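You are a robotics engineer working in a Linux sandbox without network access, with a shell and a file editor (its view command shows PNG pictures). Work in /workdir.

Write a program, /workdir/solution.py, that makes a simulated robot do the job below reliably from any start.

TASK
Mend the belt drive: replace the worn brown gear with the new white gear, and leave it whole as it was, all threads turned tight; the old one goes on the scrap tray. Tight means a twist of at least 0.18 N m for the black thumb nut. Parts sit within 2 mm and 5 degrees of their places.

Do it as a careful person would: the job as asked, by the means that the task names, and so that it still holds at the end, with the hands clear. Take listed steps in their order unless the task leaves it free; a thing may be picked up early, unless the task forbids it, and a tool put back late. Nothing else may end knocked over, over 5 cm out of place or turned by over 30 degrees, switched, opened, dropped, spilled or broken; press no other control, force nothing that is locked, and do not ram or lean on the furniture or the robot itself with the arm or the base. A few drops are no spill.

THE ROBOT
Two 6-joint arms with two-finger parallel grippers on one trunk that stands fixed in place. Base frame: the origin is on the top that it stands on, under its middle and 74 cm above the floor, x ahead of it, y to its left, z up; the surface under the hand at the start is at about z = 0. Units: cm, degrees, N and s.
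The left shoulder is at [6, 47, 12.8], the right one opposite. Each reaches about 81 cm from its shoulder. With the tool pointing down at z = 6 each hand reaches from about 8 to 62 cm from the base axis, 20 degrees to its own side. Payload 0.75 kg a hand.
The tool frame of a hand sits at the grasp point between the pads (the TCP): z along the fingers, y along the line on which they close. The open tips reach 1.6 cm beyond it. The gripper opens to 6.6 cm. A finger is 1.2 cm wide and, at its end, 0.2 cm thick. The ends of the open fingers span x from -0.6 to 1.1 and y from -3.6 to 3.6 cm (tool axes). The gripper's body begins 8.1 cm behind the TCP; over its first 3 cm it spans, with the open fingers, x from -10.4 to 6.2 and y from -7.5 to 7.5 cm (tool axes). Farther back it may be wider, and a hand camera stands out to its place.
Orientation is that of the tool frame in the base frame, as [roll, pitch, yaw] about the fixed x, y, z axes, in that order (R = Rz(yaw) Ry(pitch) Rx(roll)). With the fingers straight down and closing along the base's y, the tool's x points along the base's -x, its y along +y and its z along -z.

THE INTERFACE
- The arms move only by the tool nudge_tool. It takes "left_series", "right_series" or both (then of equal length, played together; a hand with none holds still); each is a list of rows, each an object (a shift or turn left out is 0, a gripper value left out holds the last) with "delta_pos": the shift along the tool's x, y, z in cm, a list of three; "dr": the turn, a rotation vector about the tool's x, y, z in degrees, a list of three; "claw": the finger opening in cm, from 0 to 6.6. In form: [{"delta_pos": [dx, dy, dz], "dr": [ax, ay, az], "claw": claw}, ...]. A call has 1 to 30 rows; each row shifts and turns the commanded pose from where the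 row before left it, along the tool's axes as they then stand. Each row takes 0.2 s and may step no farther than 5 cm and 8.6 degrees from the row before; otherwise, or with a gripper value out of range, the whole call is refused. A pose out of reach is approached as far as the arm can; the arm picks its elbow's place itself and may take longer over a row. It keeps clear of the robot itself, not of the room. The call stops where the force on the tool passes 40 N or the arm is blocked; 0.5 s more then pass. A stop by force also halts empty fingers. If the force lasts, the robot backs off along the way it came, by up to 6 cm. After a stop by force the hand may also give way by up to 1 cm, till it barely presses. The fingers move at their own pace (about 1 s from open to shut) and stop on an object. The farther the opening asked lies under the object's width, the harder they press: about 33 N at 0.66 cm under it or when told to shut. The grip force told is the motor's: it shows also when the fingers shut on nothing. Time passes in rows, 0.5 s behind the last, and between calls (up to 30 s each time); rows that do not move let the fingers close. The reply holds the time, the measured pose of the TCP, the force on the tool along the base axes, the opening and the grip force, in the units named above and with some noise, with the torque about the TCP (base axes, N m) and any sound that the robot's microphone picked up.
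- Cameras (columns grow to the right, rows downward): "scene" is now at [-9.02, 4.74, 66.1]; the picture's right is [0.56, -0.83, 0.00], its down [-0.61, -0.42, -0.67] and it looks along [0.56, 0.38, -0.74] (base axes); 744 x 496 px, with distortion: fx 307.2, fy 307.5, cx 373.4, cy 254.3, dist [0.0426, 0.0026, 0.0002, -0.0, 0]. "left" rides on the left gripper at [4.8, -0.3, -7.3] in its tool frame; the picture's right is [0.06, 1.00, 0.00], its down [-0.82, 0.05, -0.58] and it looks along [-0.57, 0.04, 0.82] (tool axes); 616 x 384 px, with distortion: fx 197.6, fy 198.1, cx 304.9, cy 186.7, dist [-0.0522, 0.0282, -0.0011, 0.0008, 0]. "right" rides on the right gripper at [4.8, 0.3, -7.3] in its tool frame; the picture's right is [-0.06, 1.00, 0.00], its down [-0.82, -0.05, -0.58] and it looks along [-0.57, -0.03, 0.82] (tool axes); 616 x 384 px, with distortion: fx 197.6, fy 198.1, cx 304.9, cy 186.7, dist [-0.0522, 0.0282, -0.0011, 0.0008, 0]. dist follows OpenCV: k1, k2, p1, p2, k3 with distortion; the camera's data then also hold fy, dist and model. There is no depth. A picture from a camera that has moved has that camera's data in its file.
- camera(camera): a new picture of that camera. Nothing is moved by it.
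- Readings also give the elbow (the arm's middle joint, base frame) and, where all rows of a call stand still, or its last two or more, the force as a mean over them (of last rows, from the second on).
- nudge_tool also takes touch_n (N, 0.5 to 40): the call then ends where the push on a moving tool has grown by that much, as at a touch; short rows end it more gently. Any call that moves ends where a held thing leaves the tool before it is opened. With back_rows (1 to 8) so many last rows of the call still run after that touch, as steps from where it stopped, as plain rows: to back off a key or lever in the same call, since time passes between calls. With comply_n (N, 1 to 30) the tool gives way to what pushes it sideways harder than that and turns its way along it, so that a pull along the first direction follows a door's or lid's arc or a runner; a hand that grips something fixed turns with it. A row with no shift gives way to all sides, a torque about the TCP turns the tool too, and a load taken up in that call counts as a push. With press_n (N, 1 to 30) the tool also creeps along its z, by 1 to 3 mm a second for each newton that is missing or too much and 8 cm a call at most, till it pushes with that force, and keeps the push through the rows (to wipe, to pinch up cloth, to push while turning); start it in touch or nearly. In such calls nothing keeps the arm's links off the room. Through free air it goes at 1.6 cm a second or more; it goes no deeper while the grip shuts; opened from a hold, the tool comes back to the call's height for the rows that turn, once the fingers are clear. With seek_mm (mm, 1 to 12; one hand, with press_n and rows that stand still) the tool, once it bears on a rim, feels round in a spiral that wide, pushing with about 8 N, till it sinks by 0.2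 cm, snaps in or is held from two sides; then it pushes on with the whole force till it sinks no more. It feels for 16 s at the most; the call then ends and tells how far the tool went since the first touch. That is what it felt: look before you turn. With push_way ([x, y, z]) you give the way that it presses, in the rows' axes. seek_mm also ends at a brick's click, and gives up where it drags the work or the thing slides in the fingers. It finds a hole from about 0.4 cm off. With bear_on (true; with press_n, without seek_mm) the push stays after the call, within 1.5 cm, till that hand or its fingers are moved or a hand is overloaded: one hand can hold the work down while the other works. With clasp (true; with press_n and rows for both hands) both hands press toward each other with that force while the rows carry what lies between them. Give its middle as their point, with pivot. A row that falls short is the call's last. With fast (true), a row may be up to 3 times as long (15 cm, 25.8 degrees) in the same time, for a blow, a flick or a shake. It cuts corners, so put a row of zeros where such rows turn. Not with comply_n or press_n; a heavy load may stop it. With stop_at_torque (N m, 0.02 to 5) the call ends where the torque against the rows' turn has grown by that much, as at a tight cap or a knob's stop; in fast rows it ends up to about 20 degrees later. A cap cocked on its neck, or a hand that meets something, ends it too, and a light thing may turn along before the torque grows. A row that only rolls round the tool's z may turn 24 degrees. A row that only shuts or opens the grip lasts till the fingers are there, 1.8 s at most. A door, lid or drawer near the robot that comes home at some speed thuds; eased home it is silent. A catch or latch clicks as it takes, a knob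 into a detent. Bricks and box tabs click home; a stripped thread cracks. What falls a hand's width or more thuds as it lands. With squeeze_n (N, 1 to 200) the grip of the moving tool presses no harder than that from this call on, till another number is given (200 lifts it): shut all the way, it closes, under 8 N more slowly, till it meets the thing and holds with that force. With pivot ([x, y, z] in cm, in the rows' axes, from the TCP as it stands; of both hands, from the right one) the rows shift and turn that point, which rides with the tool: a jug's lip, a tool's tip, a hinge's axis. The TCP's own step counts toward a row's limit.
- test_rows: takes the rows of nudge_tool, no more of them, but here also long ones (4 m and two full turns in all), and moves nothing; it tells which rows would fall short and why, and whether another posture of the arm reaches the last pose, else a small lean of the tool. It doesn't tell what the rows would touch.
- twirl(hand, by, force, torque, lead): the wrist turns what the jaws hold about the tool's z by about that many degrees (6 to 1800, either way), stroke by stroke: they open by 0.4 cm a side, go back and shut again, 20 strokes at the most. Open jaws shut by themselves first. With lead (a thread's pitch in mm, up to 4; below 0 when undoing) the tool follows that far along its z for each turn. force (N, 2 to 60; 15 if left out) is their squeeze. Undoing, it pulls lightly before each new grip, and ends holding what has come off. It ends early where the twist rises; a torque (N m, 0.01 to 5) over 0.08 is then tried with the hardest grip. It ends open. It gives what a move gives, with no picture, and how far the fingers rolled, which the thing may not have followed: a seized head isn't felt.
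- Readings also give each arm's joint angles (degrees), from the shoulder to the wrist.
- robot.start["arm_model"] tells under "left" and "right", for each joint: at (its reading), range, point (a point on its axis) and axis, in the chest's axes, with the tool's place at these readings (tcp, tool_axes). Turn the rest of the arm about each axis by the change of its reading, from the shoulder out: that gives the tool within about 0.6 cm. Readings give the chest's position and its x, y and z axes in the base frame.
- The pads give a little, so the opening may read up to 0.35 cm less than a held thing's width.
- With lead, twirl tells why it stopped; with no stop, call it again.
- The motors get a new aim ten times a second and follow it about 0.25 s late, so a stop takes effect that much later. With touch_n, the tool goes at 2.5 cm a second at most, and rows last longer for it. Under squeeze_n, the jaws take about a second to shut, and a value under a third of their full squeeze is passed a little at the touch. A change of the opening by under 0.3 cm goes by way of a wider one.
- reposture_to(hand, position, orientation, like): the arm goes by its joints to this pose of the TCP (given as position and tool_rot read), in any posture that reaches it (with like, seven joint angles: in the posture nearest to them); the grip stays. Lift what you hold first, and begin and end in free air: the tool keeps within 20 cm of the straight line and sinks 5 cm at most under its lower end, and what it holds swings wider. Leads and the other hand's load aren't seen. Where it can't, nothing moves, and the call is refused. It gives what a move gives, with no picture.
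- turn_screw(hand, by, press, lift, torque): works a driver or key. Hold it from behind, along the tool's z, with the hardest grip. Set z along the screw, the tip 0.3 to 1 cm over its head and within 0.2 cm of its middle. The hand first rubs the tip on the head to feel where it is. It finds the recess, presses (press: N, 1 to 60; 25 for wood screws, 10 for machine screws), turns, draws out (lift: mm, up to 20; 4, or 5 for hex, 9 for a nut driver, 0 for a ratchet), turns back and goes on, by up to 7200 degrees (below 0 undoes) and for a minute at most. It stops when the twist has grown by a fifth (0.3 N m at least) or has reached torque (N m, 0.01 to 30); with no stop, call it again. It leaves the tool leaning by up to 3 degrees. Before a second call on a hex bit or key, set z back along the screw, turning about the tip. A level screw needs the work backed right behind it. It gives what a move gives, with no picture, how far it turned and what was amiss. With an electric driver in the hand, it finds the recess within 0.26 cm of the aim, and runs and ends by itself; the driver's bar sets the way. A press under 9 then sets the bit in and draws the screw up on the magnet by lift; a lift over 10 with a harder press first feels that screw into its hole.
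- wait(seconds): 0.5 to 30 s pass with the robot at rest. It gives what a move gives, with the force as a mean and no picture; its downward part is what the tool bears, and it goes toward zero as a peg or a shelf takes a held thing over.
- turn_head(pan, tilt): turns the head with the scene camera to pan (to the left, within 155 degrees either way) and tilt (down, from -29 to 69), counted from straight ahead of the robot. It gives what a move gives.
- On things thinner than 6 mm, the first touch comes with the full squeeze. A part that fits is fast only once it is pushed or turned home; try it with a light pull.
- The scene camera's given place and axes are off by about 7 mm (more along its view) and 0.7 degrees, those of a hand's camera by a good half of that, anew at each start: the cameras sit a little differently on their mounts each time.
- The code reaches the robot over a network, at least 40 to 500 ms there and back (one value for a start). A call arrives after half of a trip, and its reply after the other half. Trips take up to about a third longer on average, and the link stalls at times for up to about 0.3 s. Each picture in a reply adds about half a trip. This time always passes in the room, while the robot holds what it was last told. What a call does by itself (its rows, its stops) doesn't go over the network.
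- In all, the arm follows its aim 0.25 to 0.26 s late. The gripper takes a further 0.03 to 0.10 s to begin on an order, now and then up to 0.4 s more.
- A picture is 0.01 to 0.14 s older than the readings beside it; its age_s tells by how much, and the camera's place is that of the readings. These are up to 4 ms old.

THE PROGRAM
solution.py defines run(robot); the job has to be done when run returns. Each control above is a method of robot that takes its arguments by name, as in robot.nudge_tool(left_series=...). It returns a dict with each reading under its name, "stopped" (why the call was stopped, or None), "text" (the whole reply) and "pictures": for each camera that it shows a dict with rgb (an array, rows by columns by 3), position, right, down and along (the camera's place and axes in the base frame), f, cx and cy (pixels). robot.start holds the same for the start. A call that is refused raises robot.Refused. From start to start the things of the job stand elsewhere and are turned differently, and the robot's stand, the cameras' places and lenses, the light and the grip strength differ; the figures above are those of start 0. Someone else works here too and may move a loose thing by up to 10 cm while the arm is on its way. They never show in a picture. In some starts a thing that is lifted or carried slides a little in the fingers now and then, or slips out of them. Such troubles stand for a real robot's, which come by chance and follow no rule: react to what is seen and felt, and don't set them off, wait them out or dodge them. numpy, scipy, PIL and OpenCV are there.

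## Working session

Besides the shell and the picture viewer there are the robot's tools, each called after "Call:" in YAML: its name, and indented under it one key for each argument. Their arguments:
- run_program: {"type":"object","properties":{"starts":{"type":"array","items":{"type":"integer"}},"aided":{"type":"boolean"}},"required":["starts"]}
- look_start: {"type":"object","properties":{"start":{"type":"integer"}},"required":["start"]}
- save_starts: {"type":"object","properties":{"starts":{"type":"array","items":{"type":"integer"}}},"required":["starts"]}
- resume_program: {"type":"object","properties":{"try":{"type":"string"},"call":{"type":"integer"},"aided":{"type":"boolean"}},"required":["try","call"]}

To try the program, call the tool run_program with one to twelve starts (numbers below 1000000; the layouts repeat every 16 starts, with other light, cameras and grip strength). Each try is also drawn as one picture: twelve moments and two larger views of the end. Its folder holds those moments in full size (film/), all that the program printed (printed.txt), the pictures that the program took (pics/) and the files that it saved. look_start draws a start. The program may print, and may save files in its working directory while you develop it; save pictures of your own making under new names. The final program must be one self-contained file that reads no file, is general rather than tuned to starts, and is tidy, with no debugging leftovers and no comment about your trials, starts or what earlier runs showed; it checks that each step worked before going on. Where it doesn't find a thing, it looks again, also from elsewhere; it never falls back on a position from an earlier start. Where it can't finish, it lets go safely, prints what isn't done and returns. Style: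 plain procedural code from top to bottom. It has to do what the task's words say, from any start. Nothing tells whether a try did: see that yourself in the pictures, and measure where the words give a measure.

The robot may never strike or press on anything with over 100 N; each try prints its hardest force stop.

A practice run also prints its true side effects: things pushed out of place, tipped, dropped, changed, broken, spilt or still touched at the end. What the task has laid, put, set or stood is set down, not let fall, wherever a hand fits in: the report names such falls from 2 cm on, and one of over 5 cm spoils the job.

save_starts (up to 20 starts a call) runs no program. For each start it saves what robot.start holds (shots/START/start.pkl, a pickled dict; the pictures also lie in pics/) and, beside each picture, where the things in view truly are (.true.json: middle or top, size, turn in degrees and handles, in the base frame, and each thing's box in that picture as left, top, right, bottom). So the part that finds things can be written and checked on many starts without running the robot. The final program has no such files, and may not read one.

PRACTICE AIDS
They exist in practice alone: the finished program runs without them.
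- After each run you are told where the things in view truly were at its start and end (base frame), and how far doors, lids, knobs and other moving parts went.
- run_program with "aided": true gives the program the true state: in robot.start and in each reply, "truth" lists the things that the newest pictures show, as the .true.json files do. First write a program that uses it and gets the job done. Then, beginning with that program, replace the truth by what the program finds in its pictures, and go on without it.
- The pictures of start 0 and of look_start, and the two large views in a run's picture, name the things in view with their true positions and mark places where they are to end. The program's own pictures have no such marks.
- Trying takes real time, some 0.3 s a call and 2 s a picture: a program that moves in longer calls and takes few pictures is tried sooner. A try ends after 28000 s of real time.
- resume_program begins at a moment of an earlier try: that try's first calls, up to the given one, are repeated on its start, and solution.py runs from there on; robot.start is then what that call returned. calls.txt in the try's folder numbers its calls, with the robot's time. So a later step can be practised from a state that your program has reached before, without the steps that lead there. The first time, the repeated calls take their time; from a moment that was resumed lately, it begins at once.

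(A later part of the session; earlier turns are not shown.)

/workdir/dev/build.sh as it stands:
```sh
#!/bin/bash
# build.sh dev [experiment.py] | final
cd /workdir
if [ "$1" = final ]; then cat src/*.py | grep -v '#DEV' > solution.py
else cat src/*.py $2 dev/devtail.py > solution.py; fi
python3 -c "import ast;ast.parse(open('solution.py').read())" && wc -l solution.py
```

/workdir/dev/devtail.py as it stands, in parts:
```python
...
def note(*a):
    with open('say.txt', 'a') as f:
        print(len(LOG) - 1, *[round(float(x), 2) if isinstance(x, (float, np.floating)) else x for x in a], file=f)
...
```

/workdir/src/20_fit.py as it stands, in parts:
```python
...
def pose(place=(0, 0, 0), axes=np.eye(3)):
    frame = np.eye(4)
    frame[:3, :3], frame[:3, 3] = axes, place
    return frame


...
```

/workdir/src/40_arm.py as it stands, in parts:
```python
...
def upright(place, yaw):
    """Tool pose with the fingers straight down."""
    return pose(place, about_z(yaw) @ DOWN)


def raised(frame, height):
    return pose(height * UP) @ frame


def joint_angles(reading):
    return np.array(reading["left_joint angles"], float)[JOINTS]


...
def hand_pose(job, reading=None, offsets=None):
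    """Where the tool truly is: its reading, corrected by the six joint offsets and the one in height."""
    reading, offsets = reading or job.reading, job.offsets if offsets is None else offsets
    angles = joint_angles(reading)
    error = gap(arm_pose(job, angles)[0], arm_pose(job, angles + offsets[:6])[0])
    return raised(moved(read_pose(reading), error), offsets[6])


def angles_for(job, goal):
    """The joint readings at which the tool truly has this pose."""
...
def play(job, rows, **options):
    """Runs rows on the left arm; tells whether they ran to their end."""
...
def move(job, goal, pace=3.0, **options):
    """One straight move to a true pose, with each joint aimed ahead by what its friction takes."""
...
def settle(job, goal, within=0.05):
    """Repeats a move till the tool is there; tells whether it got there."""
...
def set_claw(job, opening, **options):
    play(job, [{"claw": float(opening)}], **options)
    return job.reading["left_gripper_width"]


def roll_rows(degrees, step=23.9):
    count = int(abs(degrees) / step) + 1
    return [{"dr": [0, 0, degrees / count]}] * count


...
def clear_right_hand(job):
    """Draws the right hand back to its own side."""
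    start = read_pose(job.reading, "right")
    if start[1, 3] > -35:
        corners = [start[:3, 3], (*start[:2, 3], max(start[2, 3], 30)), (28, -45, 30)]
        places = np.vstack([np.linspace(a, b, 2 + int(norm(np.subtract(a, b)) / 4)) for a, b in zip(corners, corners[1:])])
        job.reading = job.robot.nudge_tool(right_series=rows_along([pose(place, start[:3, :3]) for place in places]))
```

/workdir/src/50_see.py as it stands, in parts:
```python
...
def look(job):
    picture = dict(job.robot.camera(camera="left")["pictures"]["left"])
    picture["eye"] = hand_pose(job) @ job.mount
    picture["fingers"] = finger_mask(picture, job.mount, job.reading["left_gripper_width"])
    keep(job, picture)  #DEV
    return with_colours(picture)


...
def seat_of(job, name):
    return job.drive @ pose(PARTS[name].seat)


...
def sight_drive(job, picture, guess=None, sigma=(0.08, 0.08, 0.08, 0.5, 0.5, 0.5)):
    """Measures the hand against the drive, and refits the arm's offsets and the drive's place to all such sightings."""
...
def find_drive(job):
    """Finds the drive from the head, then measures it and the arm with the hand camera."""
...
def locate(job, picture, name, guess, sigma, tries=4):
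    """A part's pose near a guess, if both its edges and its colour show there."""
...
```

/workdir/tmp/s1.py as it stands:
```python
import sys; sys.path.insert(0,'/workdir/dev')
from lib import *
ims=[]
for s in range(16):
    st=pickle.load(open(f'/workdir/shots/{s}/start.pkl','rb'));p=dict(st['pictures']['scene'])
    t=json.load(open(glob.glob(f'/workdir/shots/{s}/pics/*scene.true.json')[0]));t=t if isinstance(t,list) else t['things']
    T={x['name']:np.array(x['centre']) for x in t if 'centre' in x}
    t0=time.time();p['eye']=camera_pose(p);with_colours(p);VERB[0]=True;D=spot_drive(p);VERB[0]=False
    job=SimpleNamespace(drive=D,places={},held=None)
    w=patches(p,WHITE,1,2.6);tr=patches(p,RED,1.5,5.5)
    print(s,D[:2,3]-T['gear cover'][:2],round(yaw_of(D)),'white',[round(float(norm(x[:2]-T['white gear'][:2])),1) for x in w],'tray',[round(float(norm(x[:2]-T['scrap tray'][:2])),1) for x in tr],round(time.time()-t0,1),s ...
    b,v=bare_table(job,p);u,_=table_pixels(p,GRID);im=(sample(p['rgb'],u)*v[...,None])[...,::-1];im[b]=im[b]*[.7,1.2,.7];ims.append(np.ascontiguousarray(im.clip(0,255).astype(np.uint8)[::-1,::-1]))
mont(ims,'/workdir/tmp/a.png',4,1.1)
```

View /workdir/tmp/a.png

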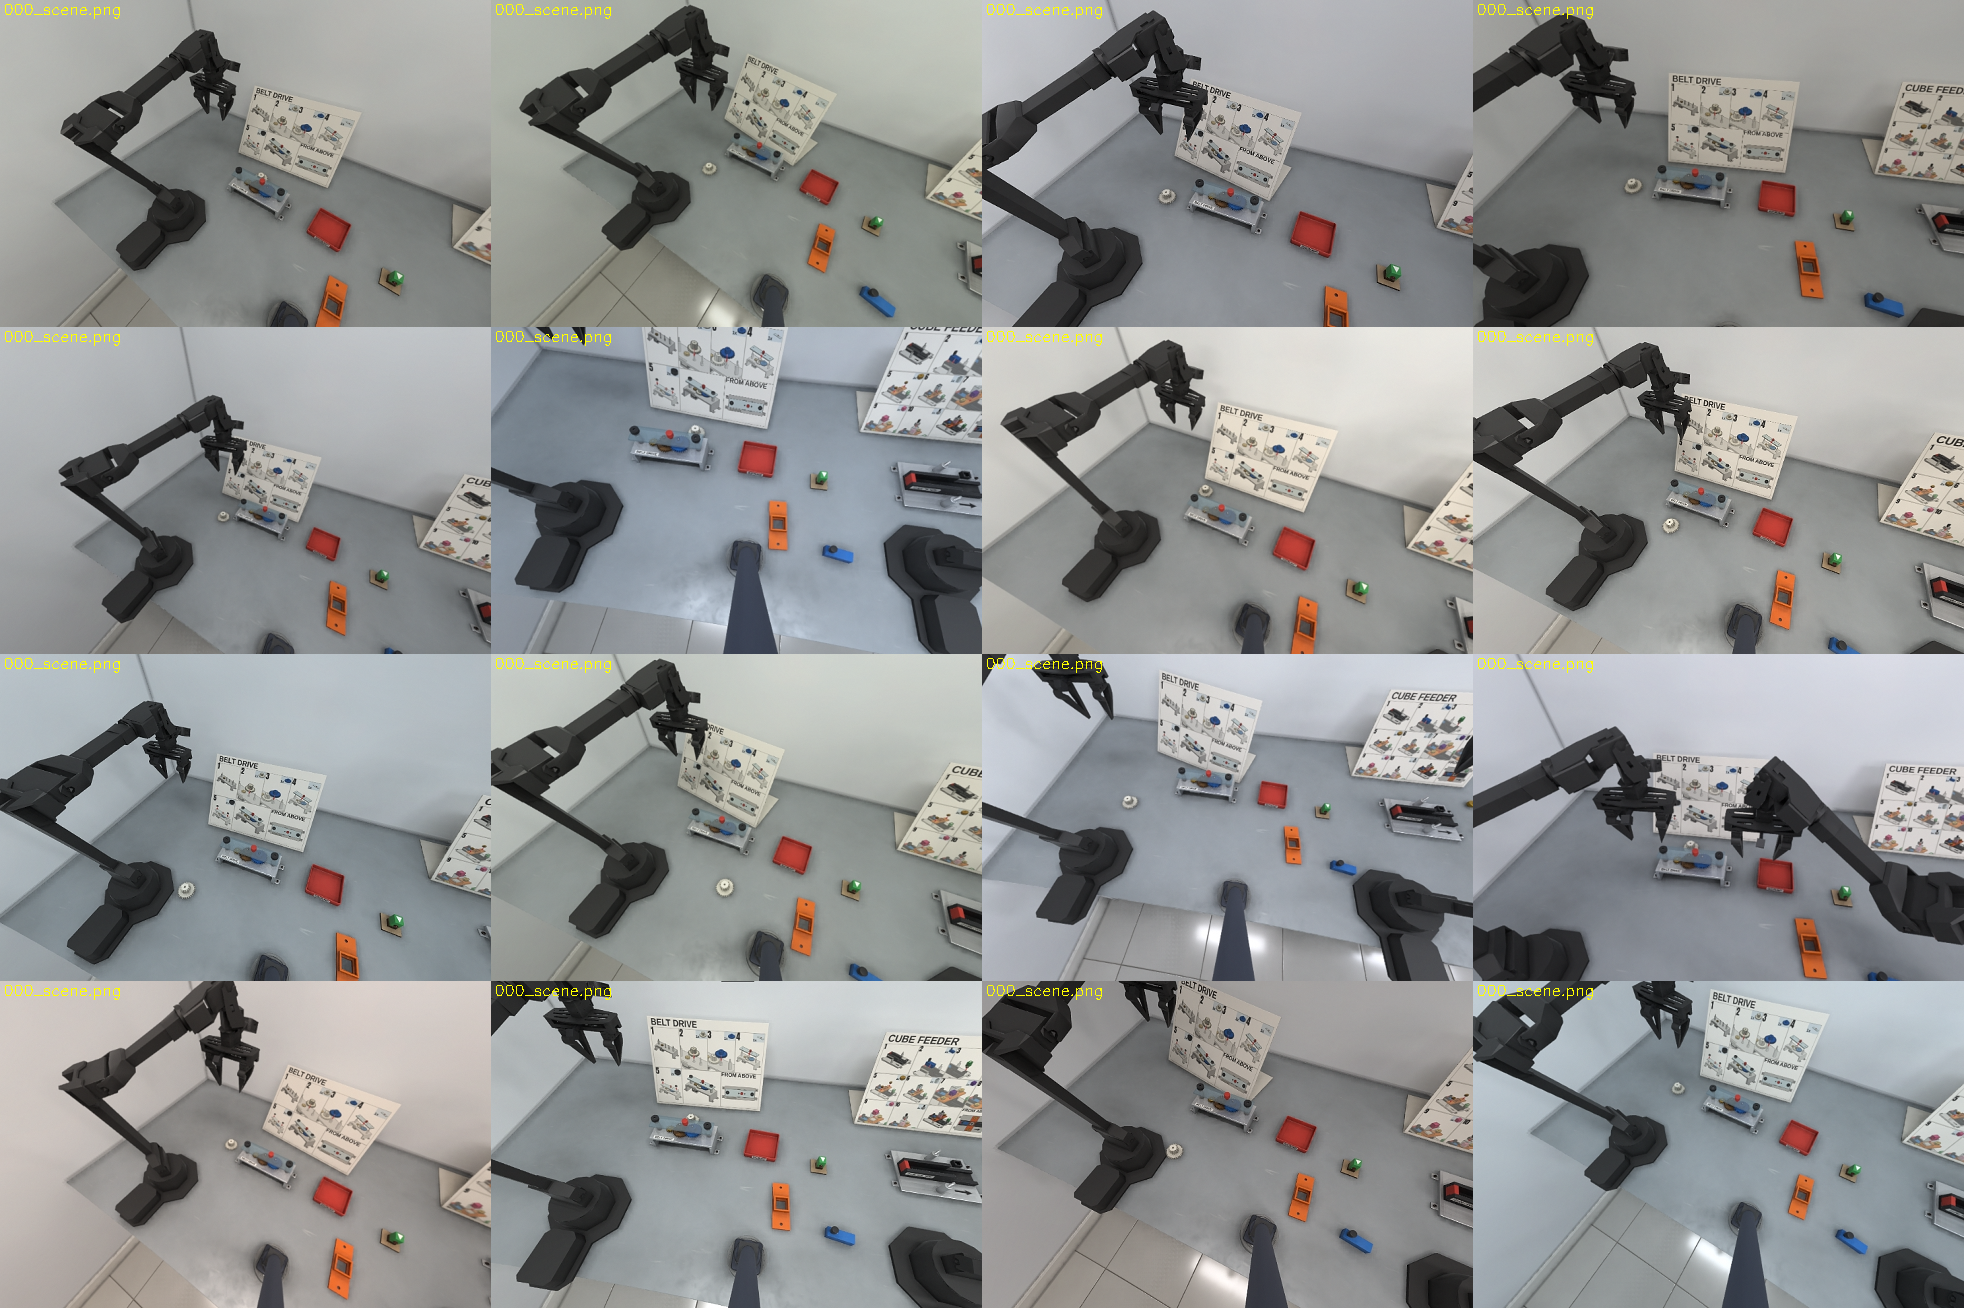

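```bash
cd /workdir && sed -i "s/T={x\['name'\]:np.array(x\['centre'\]) for x in t if 'centre' in x}/T={x['name']:np.array(x.get('centre',x.get('top'))) for x in t}/; s/4,1.1)/4,0.9)/" tmp/s1.py && python3 tmp/s1.py | paste - -
```

```text
spot_drive 0.74	0 [ 0.5  -0.87] 0 white [26.3, 17.4, 30.8, 32.6, 40.3, 38.9] tray [1.1] 2.2 [34.1, 47.9] [-9.02  4.74 66.1 ]
spot_drive 0.77	1 [-1.25 -0.37] 0 white [1.3, 34.1, 44.5, 40.9, 29.3, 31.4] tray [1.0] 2.2 [32.9, 53.2] [-9.38  4.28 65.34]
spot_drive 0.83	2 [-0.75  0.13] 0 white [1.4, 33.0, 20.5, 26.5, 41.5, 38.2] tray [0.5] 2.1 [23.3, 45.3] [-8.03  3.42 66.48]
spot_drive 0.85	3 [0.   0.63] 0 white [0.8, 18.3, 21.5, 49.5, 45.3, 21.6] tray [0.5] 2.1 [9.0, 47.5] [-7.62  1.33 66.16]
spot_drive 0.79	4 [ 0.75 -0.12] 0 white [1.0, 33.8, 19.4, 29.0, 33.7, 39.7] tray [1.0] 2.2 [27.4, 43.5] [-8.15  4.07 66.76]
spot_drive 0.76	5 [-0.25  0.63] 0 white [21.4, 20.3, 1.1, 14.8, 32.4, 27.4] tray [0.8] 2.1 [8.7, 66.0] [-9.79  0.95 63.75]
spot_drive 0.6	6 [0.   0.63] 0 white [0.8, 35.4, 9.2, 29.6, 8.7, 36.8] tray [1.2] 2.0 [25.0, 51.9] [-8.72  3.38 65.51]
spot_drive 0.77	7 [-1.55  0.63] 2 white [1.6, 36.3, 26.4, 32.2, 39.4, 43.6] tray [1.1] 2.2 [23.9, 52.9] [-8.76  3.21 65.38]
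spot_drive 0.78	8 [-1.    0.38] 0 white [1.5, 44.0, 31.3, 39.2, 62.8, 61.3] tray [0.8] 1.9 [22.6, 47.4] [-8.17  3.27 66.16]
spot_drive 0.77	9 [ 0.5  -0.12] 0 white [0.7, 30.0, 42.5, 33.0, 74.9, 66.1] tray [1.0] 2.2 [23.1, 51.7] [-8.59  3.15 65.54]
spot_drive 0.82	10 [0.   0.88] 0 white [1.5, 45.3, 38.6, 53.6, 31.9, 36.6] tray [0.8] 1.9 [9.1, 60.9] [-9.12  1.09 64.34]
spot_drive 0.82	11 [ 0.25 -0.12] 0 white [23.3, 14.0, 12.4, 1.3, 22.3, 21.4] tray [0.8] 1.8 [8.1, 42.1] [-7.13  1.27 66.98]
spot_drive 0.69	12 [-0.5   0.88] 0 white [1.2, 47.3, 20.5, 40.7, 63.4, 22.1] tray [1.2] 2.1 [30.9, 52.6] [-9.19  4.08 65.41]
spot_drive 0.83	13 [1.   0.38] 0 white [25.7, 18.5, 34.1, 23.1, 32.5, 26.2] tray [1.0] 2.2 [9.4, 55.8] [-8.52  1.24 64.98]
spot_drive 0.8	14 [ 0.   -0.87] 0 white [1.2, 37.2, 34.5, 46.9, 65.0, 45.3] tray [0.9] 2.2 [25.6, 61.2] [-9.75  2.99 64.31]
spot_drive 0.79	15 [0.25 0.63] 0 white [0.7, 46.2, 15.5, 19.3, 35.3, 37.2] tray [0.7] 2.1 [29.4, 63.0] [-10.17   3.28  64.09]
```

View /workdir/tmp/a.png

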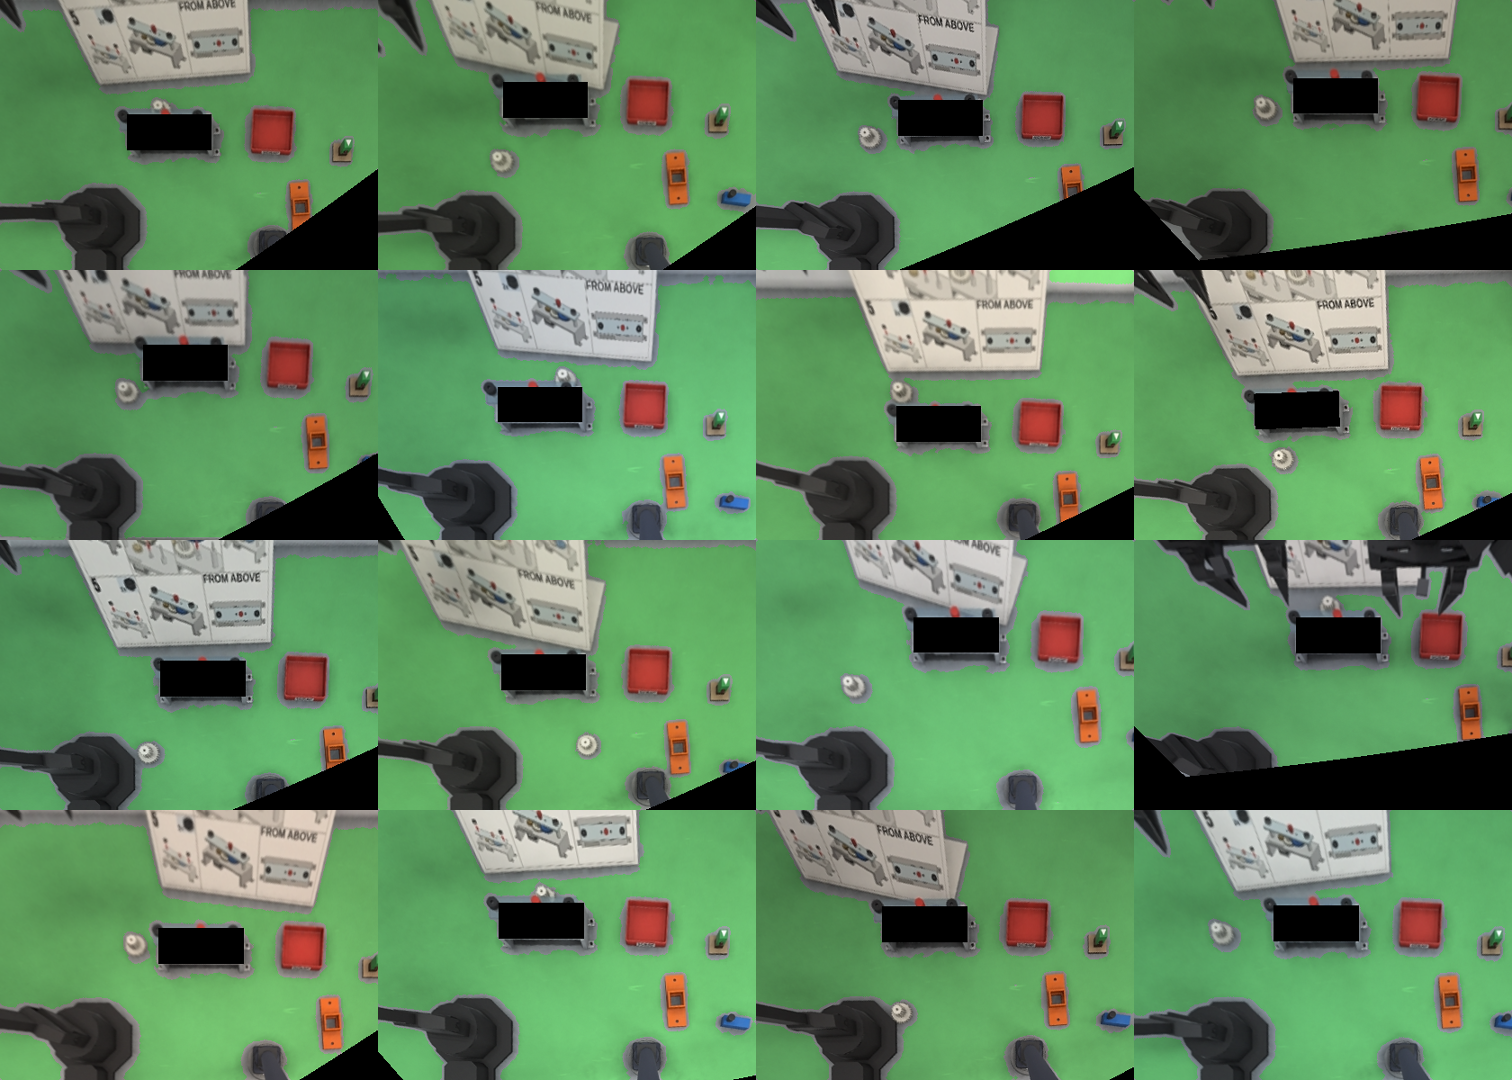

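```bash
cd /workdir && cat > src/90_run.py <<'EOF'


def new_job(robot):
    start = robot.start
    return SimpleNamespace(
        robot=robot, reading=start, arm=start["arm_model"]["left"],
        chest=pose(start["chest position"], np.transpose(start["chest axes"])),
        offsets=np.zeros(7), mount=None, head_shift=np.zeros(3), drive=None, first_yaw=0.0, sightings=[],
        untouched=["first nut", "second nut", "cover", "blue gear", "brown gear"], places={}, held=None, hold=None)


def run(robot):
    job = new_job(robot)
EOF
cat > tmp/e.py <<'EOF'

def st(job, tag):
    r = job.reading; d = inv(job.drive) @ hand_pose(job)
    note(tag, r['time'], d[:3, 3], np.degrees(d[:2, 2]).round(1), 'q6', joint_angles(r)[5], 'F', r['left_ft_force'], r['left_ft_torque'], 'w', r['left_gripper_width'], r['left_finger_force'])
def experiment(robot):
    job = new_job(robot)
    clear_right_hand(job)
    find_drive(job)
    name = "first nut"; seat = seat_of(job, name)
    place = seat[:3, 3] + 2.0 * UP
    mid = -angles_for(job, upright(place, 0))[5]
    set_claw(job, 3.8)
    settle(job, upright(place + 1.8 * UP, 0), .1); sight_drive(job, look(job))
    settle(job, upright(place + 1.8 * UP, mid - 160), .1)
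    job.untouched.remove(name)
    for k in range(10):
        settle(job, upright(place + .089 * k * UP, mid - 160), .06); st(job, 'at')
        set_claw(job, 0); st(job, 'grip')
        play(job, roll_rows(-320)); st(job, 'rolled')
        here = hand_pose(job)
        if k > 3:
            move(job, raised(here, .35)); st(job, 'pull')
            if hand_pose(job)[2, 3] - here[2, 3] > .22: break
            move(job, here)
        play(job, [{'claw': 3.8}] + roll_rows(320)); st(job, 'back')
    move(job, raised(here, 1.0)); st(job, 'up')
    move(job, raised(here, 2.5)); st(job, 'up')
    move(job, upright(place + 3 * UP, 0))
    job.held, job.hold = name, inv(upright(2 * UP, 0)); del job.places[name]
    for k in range(3):
        p = look(job); sight_drive(job, p)
        f = locate(job, p, name, hand_pose(job) @ job.hold, (.1, .03, .1, 1, 2, .01))
        job.hold = inv(hand_pose(job)) @ f; note('hold', job.hold[:3, 3], np.degrees(job.hold[:2, 2]))
        goal = upright(seat[:3, 3], 0) @ pose(-job.hold[:3, 3])
        settle(job, raised(goal, [2.0, 1.5, 1.4][k]), .04); st(job, 'hover')
    for h in (1.2, 1.0, .8, .6, .4):
        move(job, raised(goal, h)); st(job, f'down {h}')
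    look(job)
    set_claw(job, 3.8); st(job, 'open')
    locate(job, look(job), name, raised(seat, .6), (.1, .1, .1, 2, 2, .01))
    for k in range(10):
        settle(job, upright(place + max(.6 - .089 * k, 0) * UP, mid + 160), .06); st(job, 'at')
        set_claw(job, 0, squeeze_n=10); st(job, 'grip')
        ok = play(job, roll_rows(320), stop_at_torque=.08); st(job, 'rolled')
        locate(job, look(job), name, raised(seat, max(.6 - .089 * k, 0)), (.03, .03, .2, 1, 1, .01))
        if not ok: break
        play(job, [{'claw': 3.8}] + roll_rows(-320)); st(job, 'back')
    set_claw(job, 3.8)
    settle(job, upright(place, mid + 100), .06); st(job, 'at')
    set_claw(job, 0, squeeze_n=200); st(job, 'grip')
    for k in range(30):
        play(job, roll_rows(3 if k < 20 else 10)); st(job, 'tw')
    set_claw(job, 3.8)
    move(job, raised(hand_pose(job), 5))
EOF
chmod +x dev/build.sh; dev/build.sh dev tmp/e.py
```

```text
759 solution.py
```

Call:
run_program:
  starts: [0,3,6,11]
  aided: true

```text
start 0: the program ran to its end; ended at 276 s after 204 calls; force stops 0; side effects: none; picture: runs/007_start0/film.png
truly, at the start (base frame, cm): white gear middle [37.6, 30.7, 1.5], turned -112.0 degrees; blue gear middle [29.5, 23.5, 7.5], turned -90.0 degrees; gear cover middle [29.5, 27.0, 10.1], turned -90.0 degrees; black thumb nut middle [29.5, 35.8, 10.0], turned -90.0 degrees; black thumb nut middle [29.5, 18.2, 10.0], turned -90.0 degrees; worn brown gear middle [29.5, 27.8, 6.9], turned -90.0 degrees; scrap tray top [31.5, 0.0, 0.4], turned -93.0 degrees; feeder leaflet middle [57.4, -54.0, 13.3], turned -90.0 degrees; drive leaflet middle [56.4, 27.8, 13.3], turned -86.0 degrees; green sensor middle [26.5, -19.5, 2.8], turned -90.0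 degrees; sensor stand middle [26.5, -19.5, 0.9], turned -90.0 degrees
truly, at the end (base frame, cm): white gear middle [37.6, 30.7, 1.5], turned -112.0 degrees; blue gear middle [29.5, 23.5, 7.5], turned -90.0 degrees; gear cover middle [29.5, 27.0, 10.1], turned -90.0 degrees; black thumb nut middle [29.5, 35.8, 10.0], turned 97.0 degrees; black thumb nut middle [29.5, 18.2, 10.0], turned -90.0 degrees; worn brown gear middle [29.5, 27.8, 6.9], turned -90.0 degrees; scrap tray top [31.5, 0.0, 0.4], turned -93.0 degrees; drive leaflet middle [56.4, 27.8, 13.3], turned -86.0 degrees; feeder leaflet middle [57.4, -54.0, 13.3], turned -90.0 degrees; green sensor middle [26.5, -19.5, 2.8], turned -90.0 degrees; scrap tray middle [31.5, 0.0, 1.1], turned -93.0 degrees; sensor stand middle [26.5, -19.5, 0.9], turned -90.0 degrees
calls 205 pics 22 cpu 9

start 3: the program ran to its end; ended at 305 s after 211 calls; force stops 0; side effects: none; picture: runs/007_start3/film.png
truly, at the start (base frame, cm): white gear middle [38.9, 37.0, 1.5], turned -161.0 degrees; blue gear middle [39.5, 13.5, 7.5], turned -90.0 degrees; gear cover middle [39.5, 17.0, 10.1], turned -90.0 degrees; black thumb nut middle [39.5, 25.8, 10.0], turned -90.0 degrees; black thumb nut middle [39.5, 8.2, 10.0], turned -90.0 degrees; worn brown gear middle [39.5, 17.8, 6.9], turned -90.0 degrees; scrap tray top [41.5, -10.0, 0.4], turned -93.0 degrees; green sensor middle [36.5, -29.5, 2.8], turned -90.0 degrees; blue pusher middle [15.0, -34.0, 2.5], turned -98.0 degrees; sensor stand middle [36.5, -29.5, 0.9], turned -90.0 degrees; drive leaflet middle [62.1, 8.4, 13.3], turned -88.0 degrees; orange bridge middle [21.0, -18.0, 1.1], turned -86.0 degrees
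truly, at the end (base frame, cm): white gear middle [38.9, 37.0, 1.5], turned -161.0 degrees; blue gear middle [39.5, 13.5, 7.5], turned -90.0 degrees; gear cover middle [39.5, 17.0, 10.1], turned -90.0 degrees; black thumb nut middle [39.5, 25.8, 10.0], turned 120.0 degrees; black thumb nut middle [39.5, 8.2, 10.0], turned -90.0 degrees; worn brown gear middle [39.5, 17.8, 6.9], turned -90.0 degrees; scrap tray top [41.5, -10.0, 0.4], turned -93.0 degrees; drive leaflet middle [62.1, 8.4, 13.3], turned -88.0 degrees; green sensor middle [36.5, -29.5, 2.8], turned -90.0 degrees; blue pusher middle [15.0, -34.0, 2.5], turned -98.0 degrees; sensor stand middle [36.5, -29.5, 0.9], turned -90.0 degrees; scrap tray middle [41.5, -10.0, 1.1], turned -93.0 degrees; orange bridge middle [21.0, -18.0, 1.1], turned -86.0 degrees
calls 212 pics 22 cpu 8

start 6: the program ran to its end; ended at 316 s after 211 calls; force stops 1, the hardest at 43 N; side effects: none; picture: runs/007_start6/film.png
truly, at the start (base frame, cm): white gear middle [35.2, 33.2, 1.5], turned -158.0 degrees; blue gear middle [24.5, 18.5, 7.5], turned -90.0 degrees; gear cover middle [24.5, 22.0, 10.1], turned -90.0 degrees; black thumb nut middle [24.5, 30.8, 10.0], turned -90.0 degrees; black thumb nut middle [24.5, 13.2, 10.0], turned -90.0 degrees; worn brown gear middle [24.5, 22.8, 6.9], turned -90.0 degrees; scrap tray top [26.5, -5.0, 0.4], turned -93.0 degrees; drive leaflet middle [51.3, 16.3, 13.3], turned -89.0 degrees; feeder leaflet middle [52.4, -59.0, 13.3], turned -90.0 degrees; green sensor middle [21.5, -24.5, 2.8], turned -90.0 degrees; sensor stand middle [21.5, -24.5, 0.9], turned -90.0 degrees
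truly, at the end (base frame, cm): white gear middle [35.2, 33.2, 1.5], turned -158.0 degrees; blue gear middle [24.5, 18.5, 7.5], turned -90.0 degrees; gear cover middle [24.5, 22.0, 10.1], turned -90.0 degrees; black thumb nut middle [24.5, 30.8, 10.0], turned 133.0 degrees; black thumb nut middle [24.5, 13.2, 10.0], turned -90.0 degrees; worn brown gear middle [24.5, 22.8, 6.9], turned -90.0 degrees; scrap tray top [26.5, -5.0, 0.4], turned -93.0 degrees; drive leaflet middle [51.3, 16.3, 13.3], turned -89.0 degrees; feeder leaflet middle [52.4, -59.0, 13.3], turned -90.0 degrees; green sensor middle [21.5, -24.5, 2.8], turned -90.0 degrees; sensor stand middle [21.5, -24.5, 0.9], turned -90.0 degrees; scrap tray middle [26.5, -5.0, 1.1], turned -93.0 degrees
calls 212 pics 21 cpu 8

start 11: the program ran to its end; ended at 309 s after 209 calls; force stops 0; side effects: none; picture: runs/007_start11/film.png
truly, at the start (base frame, cm): white gear middle [49.7, 20.2, 1.5], turned -49.0 degrees; blue gear middle [39.5, 13.5, 7.5], turned -90.0 degrees; gear cover middle [39.5, 17.0, 10.1], turned -90.0 degrees; black thumb nut middle [39.5, 25.8, 10.0], turned -90.0 degrees; black thumb nut middle [39.5, 8.2, 10.0], turned -90.0 degrees; worn brown gear middle [39.5, 17.8, 6.9], turned -90.0 degrees; scrap tray top [41.5, -10.0, 0.4], turned -93.0 degrees; scrap tray middle [41.5, -10.0, 1.1], turned -93.0 degrees; orange bridge middle [21.0, -18.0, 1.1], turned -86.0 degrees; green sensor middle [36.5, -29.5, 2.8], turned -90.0 degrees; sensor stand middle [36.5, -29.5, 0.9], turned -90.0 degrees; blue pusher middle [15.0, -34.0, 2.5], turned -98.0 degrees; drive leaflet middle [65.5, 15.8, 13.3], turned -89.0 degrees
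truly, at the end (base frame, cm): white gear middle [49.7, 20.2, 1.5], turned -49.0 degrees; blue gear middle [39.5, 13.5, 7.5], turned -90.0 degrees; gear cover middle [39.5, 17.0, 10.1], turned -90.0 degrees; black thumb nut middle [39.5, 25.8, 10.0], turned 115.0 degrees; black thumb nut middle [39.5, 8.2, 10.0], turned -90.0 degrees; worn brown gear middle [39.5, 17.8, 6.9], turned -90.0 degrees; scrap tray top [41.5, -10.0, 0.4], turned -93.0 degrees; drive leaflet middle [65.5, 15.8, 13.3], turned -89.0 degrees; scrap tray middle [41.5, -10.0, 1.1], turned -93.0 degrees; orange bridge middle [21.0, -18.0, 1.1], turned -86.0 degrees; green sensor middle [36.5, -29.5, 2.8], turned -90.0 degrees; sensor stand middle [36.5, -29.5, 0.9], turned -90.0 degrees; blue pusher middle [15.0, -34.0, 2.5], turned -98.0 degrees
calls 210 pics 21 cpu 8
```

```bash
cd /workdir && grep -v settle runs/007_start6/say.txt | grep -v ' back \| grip ' | cut -c1-170 | sed 's/  */ /g'
```

```text
2 spot_drive 0.58
6 mount 0.91 [ 0.27 -0.27 0.04] [-0.2 -0.2 -0. ]
8 spot_drive 0.53
8 sight 0.6 [-0.24 -0.22 0.02] [-0. -5.1 -0.7]
8 offsets [ 0.01 -0. -0. -4.03 -3.1 -0.13 -0.06 26. 22.83 0.12]
10 sight 0.58 [-0. -0.06 -0.05] [ 0.1 0. -0. ]
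10 offsets [ 0.09 -0.11 -0.16 -4.09 -2.73 0.61 -0.23 25.94 22.91 0.81]
12 sight 0.61 [-0.1 -0.05 -0.02] [ 0.2 0. -0.1]
12 offsets [ 0.16 0.06 -0.41 -4.15 -2.57 1.37 -0.26 25.96 22.85 1.51]
14 sight 0.64 [-0.03 0.04 0.02] [ 0. -0.1 0.1]
14 offsets [ 0.15 -0.02 -0.37 -4.16 -2.54 1.55 -0.28 25.95 22.86 1.66]
16 sight 0.65 [-0.04 0.02 0.04] [0.1 0.1 0.2]
16 offsets [ 0.13 0.18 -0.49 -4.17 -2.58 1.32 -0.22 26.03 22.8 1.39]
18 sight 0.64 [-0.03 0.06 0.04] [-0. -0.2 -0.1]
18 offsets [ 0.1 0.38 -0.44 -4.22 -2.92 1.14 -0.08 26.14 22.73 1.26]
26 sight 0.63 [ 0.01 -0. 0.01] [ 0.1 -0.1 -0.1]
26 offsets [ 0.11 0.38 -0.45 -4.24 -2.89 1.16 -0.08 26.13 22.74 1.29]
32 at 43.8 [-0.02 8.8 11.22] [0. 0.1] q6 -159.8 F [6.3, -3.6, -2.1] [0.12, 0.27, -0.03] w 3.81 0.1
34 rolled 48.4 [ 0.03 8.83 11.33] [0.3 0. ] q6 159.6 F [6.7, -3.8, 0.0] [0.19, 0.05, 0.0] w 2.35 33.1
36 at 53.2 [-0.04 8.77 11.34] [ 0.2 -0.1] q6 -160.2 F [-6.0, 3.7, -3.4] [-0.19, -0.38, 0.03] w 3.77 0.0
38 rolled 57.8 [ 0.01 8.87 11.42] [-0.1 0.2] q6 159.4 F [-0.8, 2.0, 2.0] [-0.04, -0.37, -0.03] w 2.44 33.3
43 at 65.6 [-0. 8.81 11.52] [ 0.1 -0. ] q6 -159.7 F [-5.8, 3.9, -0.3] [0.18, 0.31, 0.02] w 3.85 0.0
45 rolled 70.2 [ 0.03 8.81 11.61] [0. 0.2] q6 159.5 F [-6.6, 6.6, 1.6] [-0.07, -0.14, 0.02] w 2.44 32.8
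52 at 79.5 [ 0.05 8.79 11.63] [ 0.1 -0.2] q6 -159.9 F [7.4, -6.2, 0.0] [-0.17, -0.31, 0.0] w 3.83 0.0
54 rolled 84.3 [ 0.03 8.86 11.67] [ 0.1 -0.2] q6 159.3 F [7.4, -6.3, 3.2] [0.44, 0.02, -0.1] w 2.35 33.0
58 at 90.9 [ 0.04 8.81 11.63] [-0. -0.] q6 -160.1 F [-3.7, 3.0, -0.8] [0.13, 0.39, 0.0] w 3.78 0.1
60 rolled 95.7 [ 0.07 8.79 11.68] [-0.1 0.3] q6 159.8 F [-3.3, 4.7, 4.4] [-0.13, 0.35, 0.01] w 2.44 32.4
61 pull 96.6 [ 0.06 8.79 11.67] [-0.1 0.3] q6 160.1 F [-0.3, 2.5, -23.4] [-0.31, -0.19, 0.04] w 2.44 33.5
65 at 103.2 [ 0. 8.8 11.8] [-0. -0.] q6 -160.2 F [1.0, 0.3, -7.1] [-0.28, -0.26, 0.03] w 3.85 0.0
67 rolled 107.9 [ 0.02 8.82 11.94] [ 0. -0.2] q6 159.4 F [-1.6, 0.8, 0.4] [-0.03, -0.25, 0.01] w 2.42 33.3
68 pull 108.8 [ 0.01 8.81 11.95] [ 0. -0.2] q6 159.6 F [2.8, -2.8, -22.7] [-0.21, -0.37, 0.01] w 2.42 33.3
71 at 114.5 [ 0.04 8.82 11.8 ] [-0. -0.] q6 -160.2 F [6.7, -4.5, -0.6] [0.24, 0.22, -0.02] w 3.84 0.2
73 rolled 119.2 [ 0.08 8.84 11.87] [ 0.2 -0. ] q6 159.2 F [1.2, -0.8, -0.3] [0.09, 0.08, -0.02] w 2.34 33.1
74 pull 120.1 [ 0.03 8.75 12.03] [0.1 0. ] q6 159.6 F [0.6, 1.3, -7.7] [-0.28, -0.21, 0.05] w 2.34 33.4
78 at 126.9 [-0.03 8.77 11.85] [-0. 0.1] q6 -160.1 F [1.5, -1.6, -5.7] [-0.12, -0.31, -0.02] w 3.76 0.0
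80 rolled 131.9 [ 0.02 8.82 12. ] [-0. -0.1] q6 159.5 F [-0.4, 1.5, 0.9] [-0.17, -0.25, -0.04] w 2.44 32.8
81 pull 132.8 [ 0.07 8.79 12.39] [-0. -0.2] q6 159.8 F [-1.2, 0.9, -8.9] [-0.1, -0.26, 0.02] w 2.44 33.1
82 up 133.8 [ 0.21 8.63 13.14] [ 0.6 -0.5] q6 159.8 F [1.0, -0.5, -7.2] [-0.34, -0.23, 0.03] w 2.44 32.2
83 up 134.6 [ 0.05 8.83 14.58] [ 0.1 -0.1] q6 159.7 F [0.7, 0.0, -7.3] [-0.1, -0.34, -0.04] w 2.44 33.2
85 sight 0.63 [-0.01 -0.01 -0. ] [-0. -0.1 -0. ]
85 offsets [ 0.11 0.35 -0.44 -4.24 -2.88 1.15 -0.1 26.13 22.75 1.29]
85 locate first nut 0.79 1.0 [-0.05 -0. 0.02] [ 0.1 -0.9 -0. ]
85 hold [ 0.05 -0. 1.98] [ 0.94 -0.09]
93 hover 146.7 [ 0.09 8.82 13.32] [ 0.1 -0.1] q6 36.5 F [-0.2, -1.2, -7.7] [-0.25, -0.26, 0.08] w 2.44 32.8
94 sight 0.61 [-0.01 0. 0.03] [ 0.1 -0.1 -0. ]
94 offsets [ 0.11 0.39 -0.44 -4.25 -2.93 1.13 -0.07 26.14 22.73 1.27]
94 locate first nut 0.78 1.0 [-0.01 0. 0.01] [-0. -0. -0.]
94 hold [ 0.06 -0. 1.97] [ 0.94 -0.07]
102 hover 154.5 [ 0.09 8.79 12.8 ] [ 0.1 -0.2] q6 36.5 F [-5.2, 4.7, -0.5] [0.2, 0.3, 0.03] w 2.44 33.2
103 sight 0.61 [ 0. -0.02 -0.02] [ 0. -0.2 -0. ]
103 offsets [ 0.1 0.35 -0.47 -4.26 -2.87 1.13 -0.11 26.14 22.75 1.27]
103 locate first nut 0.79 1.0 [-0. -0. 0.] [-0.1 0. -0. ]
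103 hold [ 0.06 -0.01 1.97] [0.93 0.03]
108 hover 159.5 [ 0.03 8.8 12.67] [-0.1 0.1] q6 36.6 F [-2.5, 1.6, -3.2] [0.16, 0.29, 0.04] w 2.44 32.9
109 down 1.2 160.4 [ 0.12 8.76 12.57] [ 0.2 -0.1] q6 36.4 F [1.2, -1.3, 4.8] [0.19, 0.1, -0.02] w 2.44 33.1
110 down 1.0 161.3 [ 0.14 8.78 12.18] [ 0. -0.] q6 36.6 F [0.8, -1.4, 5.7] [0.26, 0.3, -0.08] w 2.44 32.7
111 down 0.8 162.3 [ 0.07 8.77 12. ] [-0.2 0.1] q6 36.9 F [1.7, -0.3, 5.2] [0.23, 0.3, -0.03] w 2.44 32.9
112 down 0.6 163.2 [ 0.08 8.82 11.88] [ 0.4 -0.1] q6 36.4 F [8.2, -4.9, 6.2] [0.42, 0.38, -0.01] w 2.44 32.5
113 down 0.4 164.2 [ 0.08 8.82 11.88] [ 0.4 -0.1] q6 36.4 F [1.2, 1.5, 9.7] [0.44, 0.37, -0.03] w 2.44 33.0
115 open 165.6 [ 0.09 8.76 11.88] [ 0.6 -0.4] q6 36.4 F [0.4, -1.1, 4.8] [0.3, 0.22, -0.09] w 3.83 0.1
116 locate first nut 0.74 0.98 [-0.01 0.02 0.06] [-0.7 -0.5 -0. ]
120 at 173.0 [-0.01 8.79 11.94] [0.4 0. ] q6 160.7 F [6.7, -4.7, -1.8] [-0.24, -0.11, 0.07] w 3.83 0.0
122 rolled 181.2 [-0.02 8.84 12. ] [0.6 0.1] q6 -159.0 F [2.5, -2.2, -0.5] [-0.19, -0.17, 0.06] w 2.47 9.1
123 locate first nut 0.74 0.97 [ 0.04 0.03 -0.09] [0.1 0.9 0. ]
132 at 192.5 [-0.08 8.71 11.79] [-0. -0.1] q6 160.1 F [-2.9, 0.6, -5.6] [-0.13, -0.02, 0.06] w 3.77 0.1
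134 rolled 199.5 [ 0.03 8.8 11.88] [0. 0.] q6 -159.8 F [-2.8, 1.5, -4.2] [0.11, 0.05, 0.05] w 2.44 8.4
135 locate first nut 0.76 0.96 [ 0.03 0.01 -0.1 ] [0.2 1. 0. ]
139 at 206.9 [-0.02 8.77 11.76] [-0.2 0.2] q6 160.1 F [-6.4, 5.1, -4.2] [-0.16, -0.34, -0.04] w 3.82 0.1
141 rolled 214.8 [ 0.08 8.79 11.7 ] [-0.3 0.3] q6 -159.8 F [2.4, -0.9, 0.4] [0.31, 0.24, -0.04] w 2.5 9.4
142 locate first nut 0.72 0.97 [ 0.03 0.02 -0.13] [ 0.1 1.2 -0. ]
147 at 222.5 [ 0.04 8.77 11.63] [0.1 0.1] q6 160.1 F [-5.9, 5.4, -2.5] [-0.01, -0.2, 0.0] w 3.81 0.1
149 rolled 230.2 [ 0.19 8.77 11.57] [-0.5 0.2] q6 -159.8 F [-4.3, 3.5, 0.3] [0.4, 0.21, -0.05] w 2.42 8.3
150 locate first nut 0.7 0.97 [ 0.03 0.02 -0.13] [ 0.2 1.3 -0. ]
159 at 241.7 [-0.07 8.93 11.44] [-0.4 0.1] q6 160.3 F [-4.5, 3.6, -4.0] [0.23, 0.15, -0.03] w 3.84 0.1
161 rolled 247.1 [-0.08 8.83 11.48] [-0.3 -0.1] q6 -159.7 F [-1.3, -0.4, -0.4] [-0.09, -0.24, 0.01] w 2.49 9.0
162 locate first nut 0.74 0.97 [ 0.02 0.01 -0.1 ] [0.3 1. 0. ]
163 at 251.3 [ 0.04 8.79 11.54] [-0.1 -0.3] q6 159.6 F [2.8, -3.1, -0.7] [0.25, 0.22, -0.06] w 3.8 0.1
165 rolled 258.9 [ 0.07 8.81 11.53] [-0.1 -0.3] q6 -159.9 F [-1.9, -0.7, -2.7] [-0.05, -0.17, 0.06] w 2.48 9.0
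166 locate first nut 0.73 0.97 [ 0.04 0.02 -0.11] [0.1 1.1 0. ]
170 at 265.9 [-0.05 8.79 11.3 ] [-0.1 0. ] q6 160.1 F [7.9, -5.9, 1.7] [0.29, 0.2, -0.07] w 3.8 0.0
172 !! nudge_tool 273.4 ['stopped in row 14 (left hand): the torque grew by the amount asked; the commanded pose is now the measured one']
172 rolled 273.4 [ 0.21 8.91 11.28] [ 0.4 -0.5] q6 -113.6 F [1.2, 0.7, -0.5] [-0.1, -0.33, -0.21] w 2.48 9.8
173 locate first nut 0.72 0.84 [ 0.05 0.05 -0.14] [-0.1 -0.7 -0. ]
178 at 284.3 [-0.02 8.76 11.21] [-0.1 0.2] q6 100.1 F [0.0, 0.2, -6.7] [-0.18, -0.05, 0.07] w 3.85 0.0
180 tw 286.6 [-0.01 8.73 11.32] [-0.1 0.1] q6 98.0 F [1.6, -3.4, -0.8] [-0.02, -0.18, 0.15] w 2.38 33.2
181 tw 287.5 [-0.03 8.71 11.32] [-0.1 0.1] q6 95.4 F [2.0, -3.3, 0.0] [0.02, -0.03, 0.24] w 2.38 32.6
182 tw 288.5 [-0.04 8.71 11.33] [-0.1 -0. ] q6 92.9 F [1.9, -2.9, -1.2] [-0.1, -0.22, 0.34] w 2.37 32.9
183 tw 289.4 [-0.04 8.71 11.34] [-0.2 -0. ] q6 90.3 F [3.0, -3.7, 0.0] [0.3, 0.3, 0.34] w 2.37 32.6
184 tw 290.3 [-0.05 8.71 11.33] [-0.2 -0.1] q6 87.6 F [3.6, -2.9, 0.1] [-0.12, -0.13, 0.4] w 2.37 33.0
185 tw 291.2 [-0.06 8.68 11.33] [-0.1 -0.1] q6 84.5 F [2.9, -3.0, -0.2] [0.15, 0.09, 0.47] w 2.37 33.5
186 tw 292.1 [-0.07 8.67 11.33] [-0.2 -0.2] q6 81.4 F [0.6, -2.2, 0.2] [-0.2, -0.32, 0.43] w 2.37 32.9
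187 tw 293.0 [-0.09 8.67 11.34] [-0.2 -0.1] q6 78.9 F [0.1, -3.4, 0.7] [-0.12, -0.21, 0.49] w 2.38 32.6
188 tw 293.9 [-0.12 8.63 11.34] [-0.2 -0.2] q6 75.6 F [0.1, -2.5, 0.7] [-0.15, -0.35, 0.49] w 2.42 33.5
189 tw 294.8 [-0.16 8.62 11.33] [-0.3 -0.1] q6 73.0 F [2.2, -2.8, 0.0] [-0.48, -0.16, 0.6] w 2.42 32.9
190 tw 295.7 [-0.28 8.59 11.33] [-0.5 -0.1] q6 68.6 F [-3.7, 1.2, 0.0] [-0.26, -0.21, 0.3] w 2.38 33.6
191 tw 296.6 [-0.31 8.59 11.32] [-0.5 -0.1] q6 67.2 F [-5.4, 1.1, 0.7] [-0.37, -0.17, 0.6] w 2.38 32.9
192 tw 297.4 [-0.39 8.59 11.33] [-0.6 0.1] q6 63.0 F [-4.2, 0.9, -0.4] [-0.43, -0.15, 0.44] w 2.35 33.1
193 tw 298.3 [-0.46 8.6 11.3 ] [-0.8 0.1] q6 60.4 F [-8.6, 2.4, 0.3] [-0.48, -0.22, 0.45] w 2.33 32.6
194 tw 299.2 [-0.51 8.61 11.29] [-0.9 0. ] q6 57.6 F [-5.6, -0.4, 2.3] [-0.14, -0.33, 0.53] w 2.33 33.0
195 tw 300.1 [-0.55 8.6 11.33] [-1. 0.1] q6 55.0 F [-8.1, 2.7, 2.2] [-0.27, -0.24, 0.54] w 2.31 32.6
196 tw 301.0 [-0.62 8.64 11.31] [-1.1 0.2] q6 51.7 F [-7.7, 2.0, 4.0] [-0.45, 0.04, 0.53] w 2.29 33.2
197 tw 301.9 [-0.63 8.66 11.31] [-1.2 0.3] q6 49.9 F [-8.5, 1.1, 1.3] [-0.03, -0.36, 0.69] w 2.28 33.3
198 tw 302.7 [-0.64 8.69 11.3 ] [-1.2 0.2] q6 47.1 F [-6.2, -0.8, 2.6] [-0.2, 0.06, 0.7] w 2.28 33.2
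199 tw 303.6 [-0.63 8.68 11.31] [-1.2 0.2] q6 44.6 F [-3.0, -2.2, 0.4] [-0.12, 0.27, 0.87] w 2.28 33.2
200 tw 304.5 [-0.64 8.79 11.35] [-1.3 0.4] q6 34.9 F [-8.3, 1.5, 1.9] [-0.12, -0.17, 0.84] w 2.28 32.7
201 tw 305.4 [-0.85 9. 11.31] [-1.8 0.7] q6 23.1 F [-8.9, 4.5, 7.2] [-0.19, 0.35, 0.66] w 2.11 32.5
202 tw 306.2 [-0.94 9.18 11.32] [-1.9 1.1] q6 13.7 F [-14.3, 9.5, 10.8] [-0.38, 0.02, 0.77] w 1.97 32.6
203 tw 307.1 [-1.01 9.47 11.32] [-2.1 1.5] q6 1.9 F [-17.4, 13.5, 13.0] [-0.21, -0.15, 0.46] w 1.77 33.2
204 tw 308.0 [-0.98 9.83 11.32] [-2.2 2. ] q6 -9.6 F [-19.2, 18.9, 15.1] [-0.36, 0.01, 0.23] w 1.45 33.2
205 !! nudge_tool 309.3 ['stops so far: 1, the hardest at 43 N', 'stopped in row 1 (left hand): the force on the tool passed its limit at 43 N (the readings are from afte
205 tw 309.3 [-0.97 10.36 11.13] [-2.2 3. ] q6 -20.0 F [1.1, -1.4, 3.1] [-0.03, -0.21, -0.02] w 0.0 23.6
206 !! nudge_tool 310.2 ['stops so far: 1, the hardest at 43 N']
206 tw 310.2 [-0.93 10.45 11.13] [-2.3 2.9] q6 -29.4 F [0.4, 2.5, 0.8] [-0.31, -0.2, 0.11] w 0.0 23.2
207 !! nudge_tool 311.1 ['stops so far: 1, the hardest at 43 N']
207 tw 311.1 [-0.87 10.55 11.13] [-2.4 3. ] q6 -39.7 F [0.5, 2.5, 0.9] [-0.01, -0.07, 0.07] w 0.0 23.7
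208 !! nudge_tool 311.9 ['stops so far: 1, the hardest at 43 N']
208 tw 311.9 [-0.78 10.67 11.13] [-2.2 3.1] q6 -49.6 F [-0.4, 4.3, 0.0] [0.03, -0.04, 0.04] w 0.0 23.8
209 !! nudge_tool 312.8 ['stops so far: 1, the hardest at 43 N']
209 tw 312.8 [-0.73 10.76 11.13] [-2.1 3.3] q6 -59.4 F [1.5, 4.1, 3.8] [0.24, 0.34, 0.02] w 0.0 23.2
210 !! nudge_tool 314.7 ['stops so far: 1, the hardest at 43 N']
211 !! nudge_tool 315.8 ['stops so far: 1, the hardest at 43 N']
```

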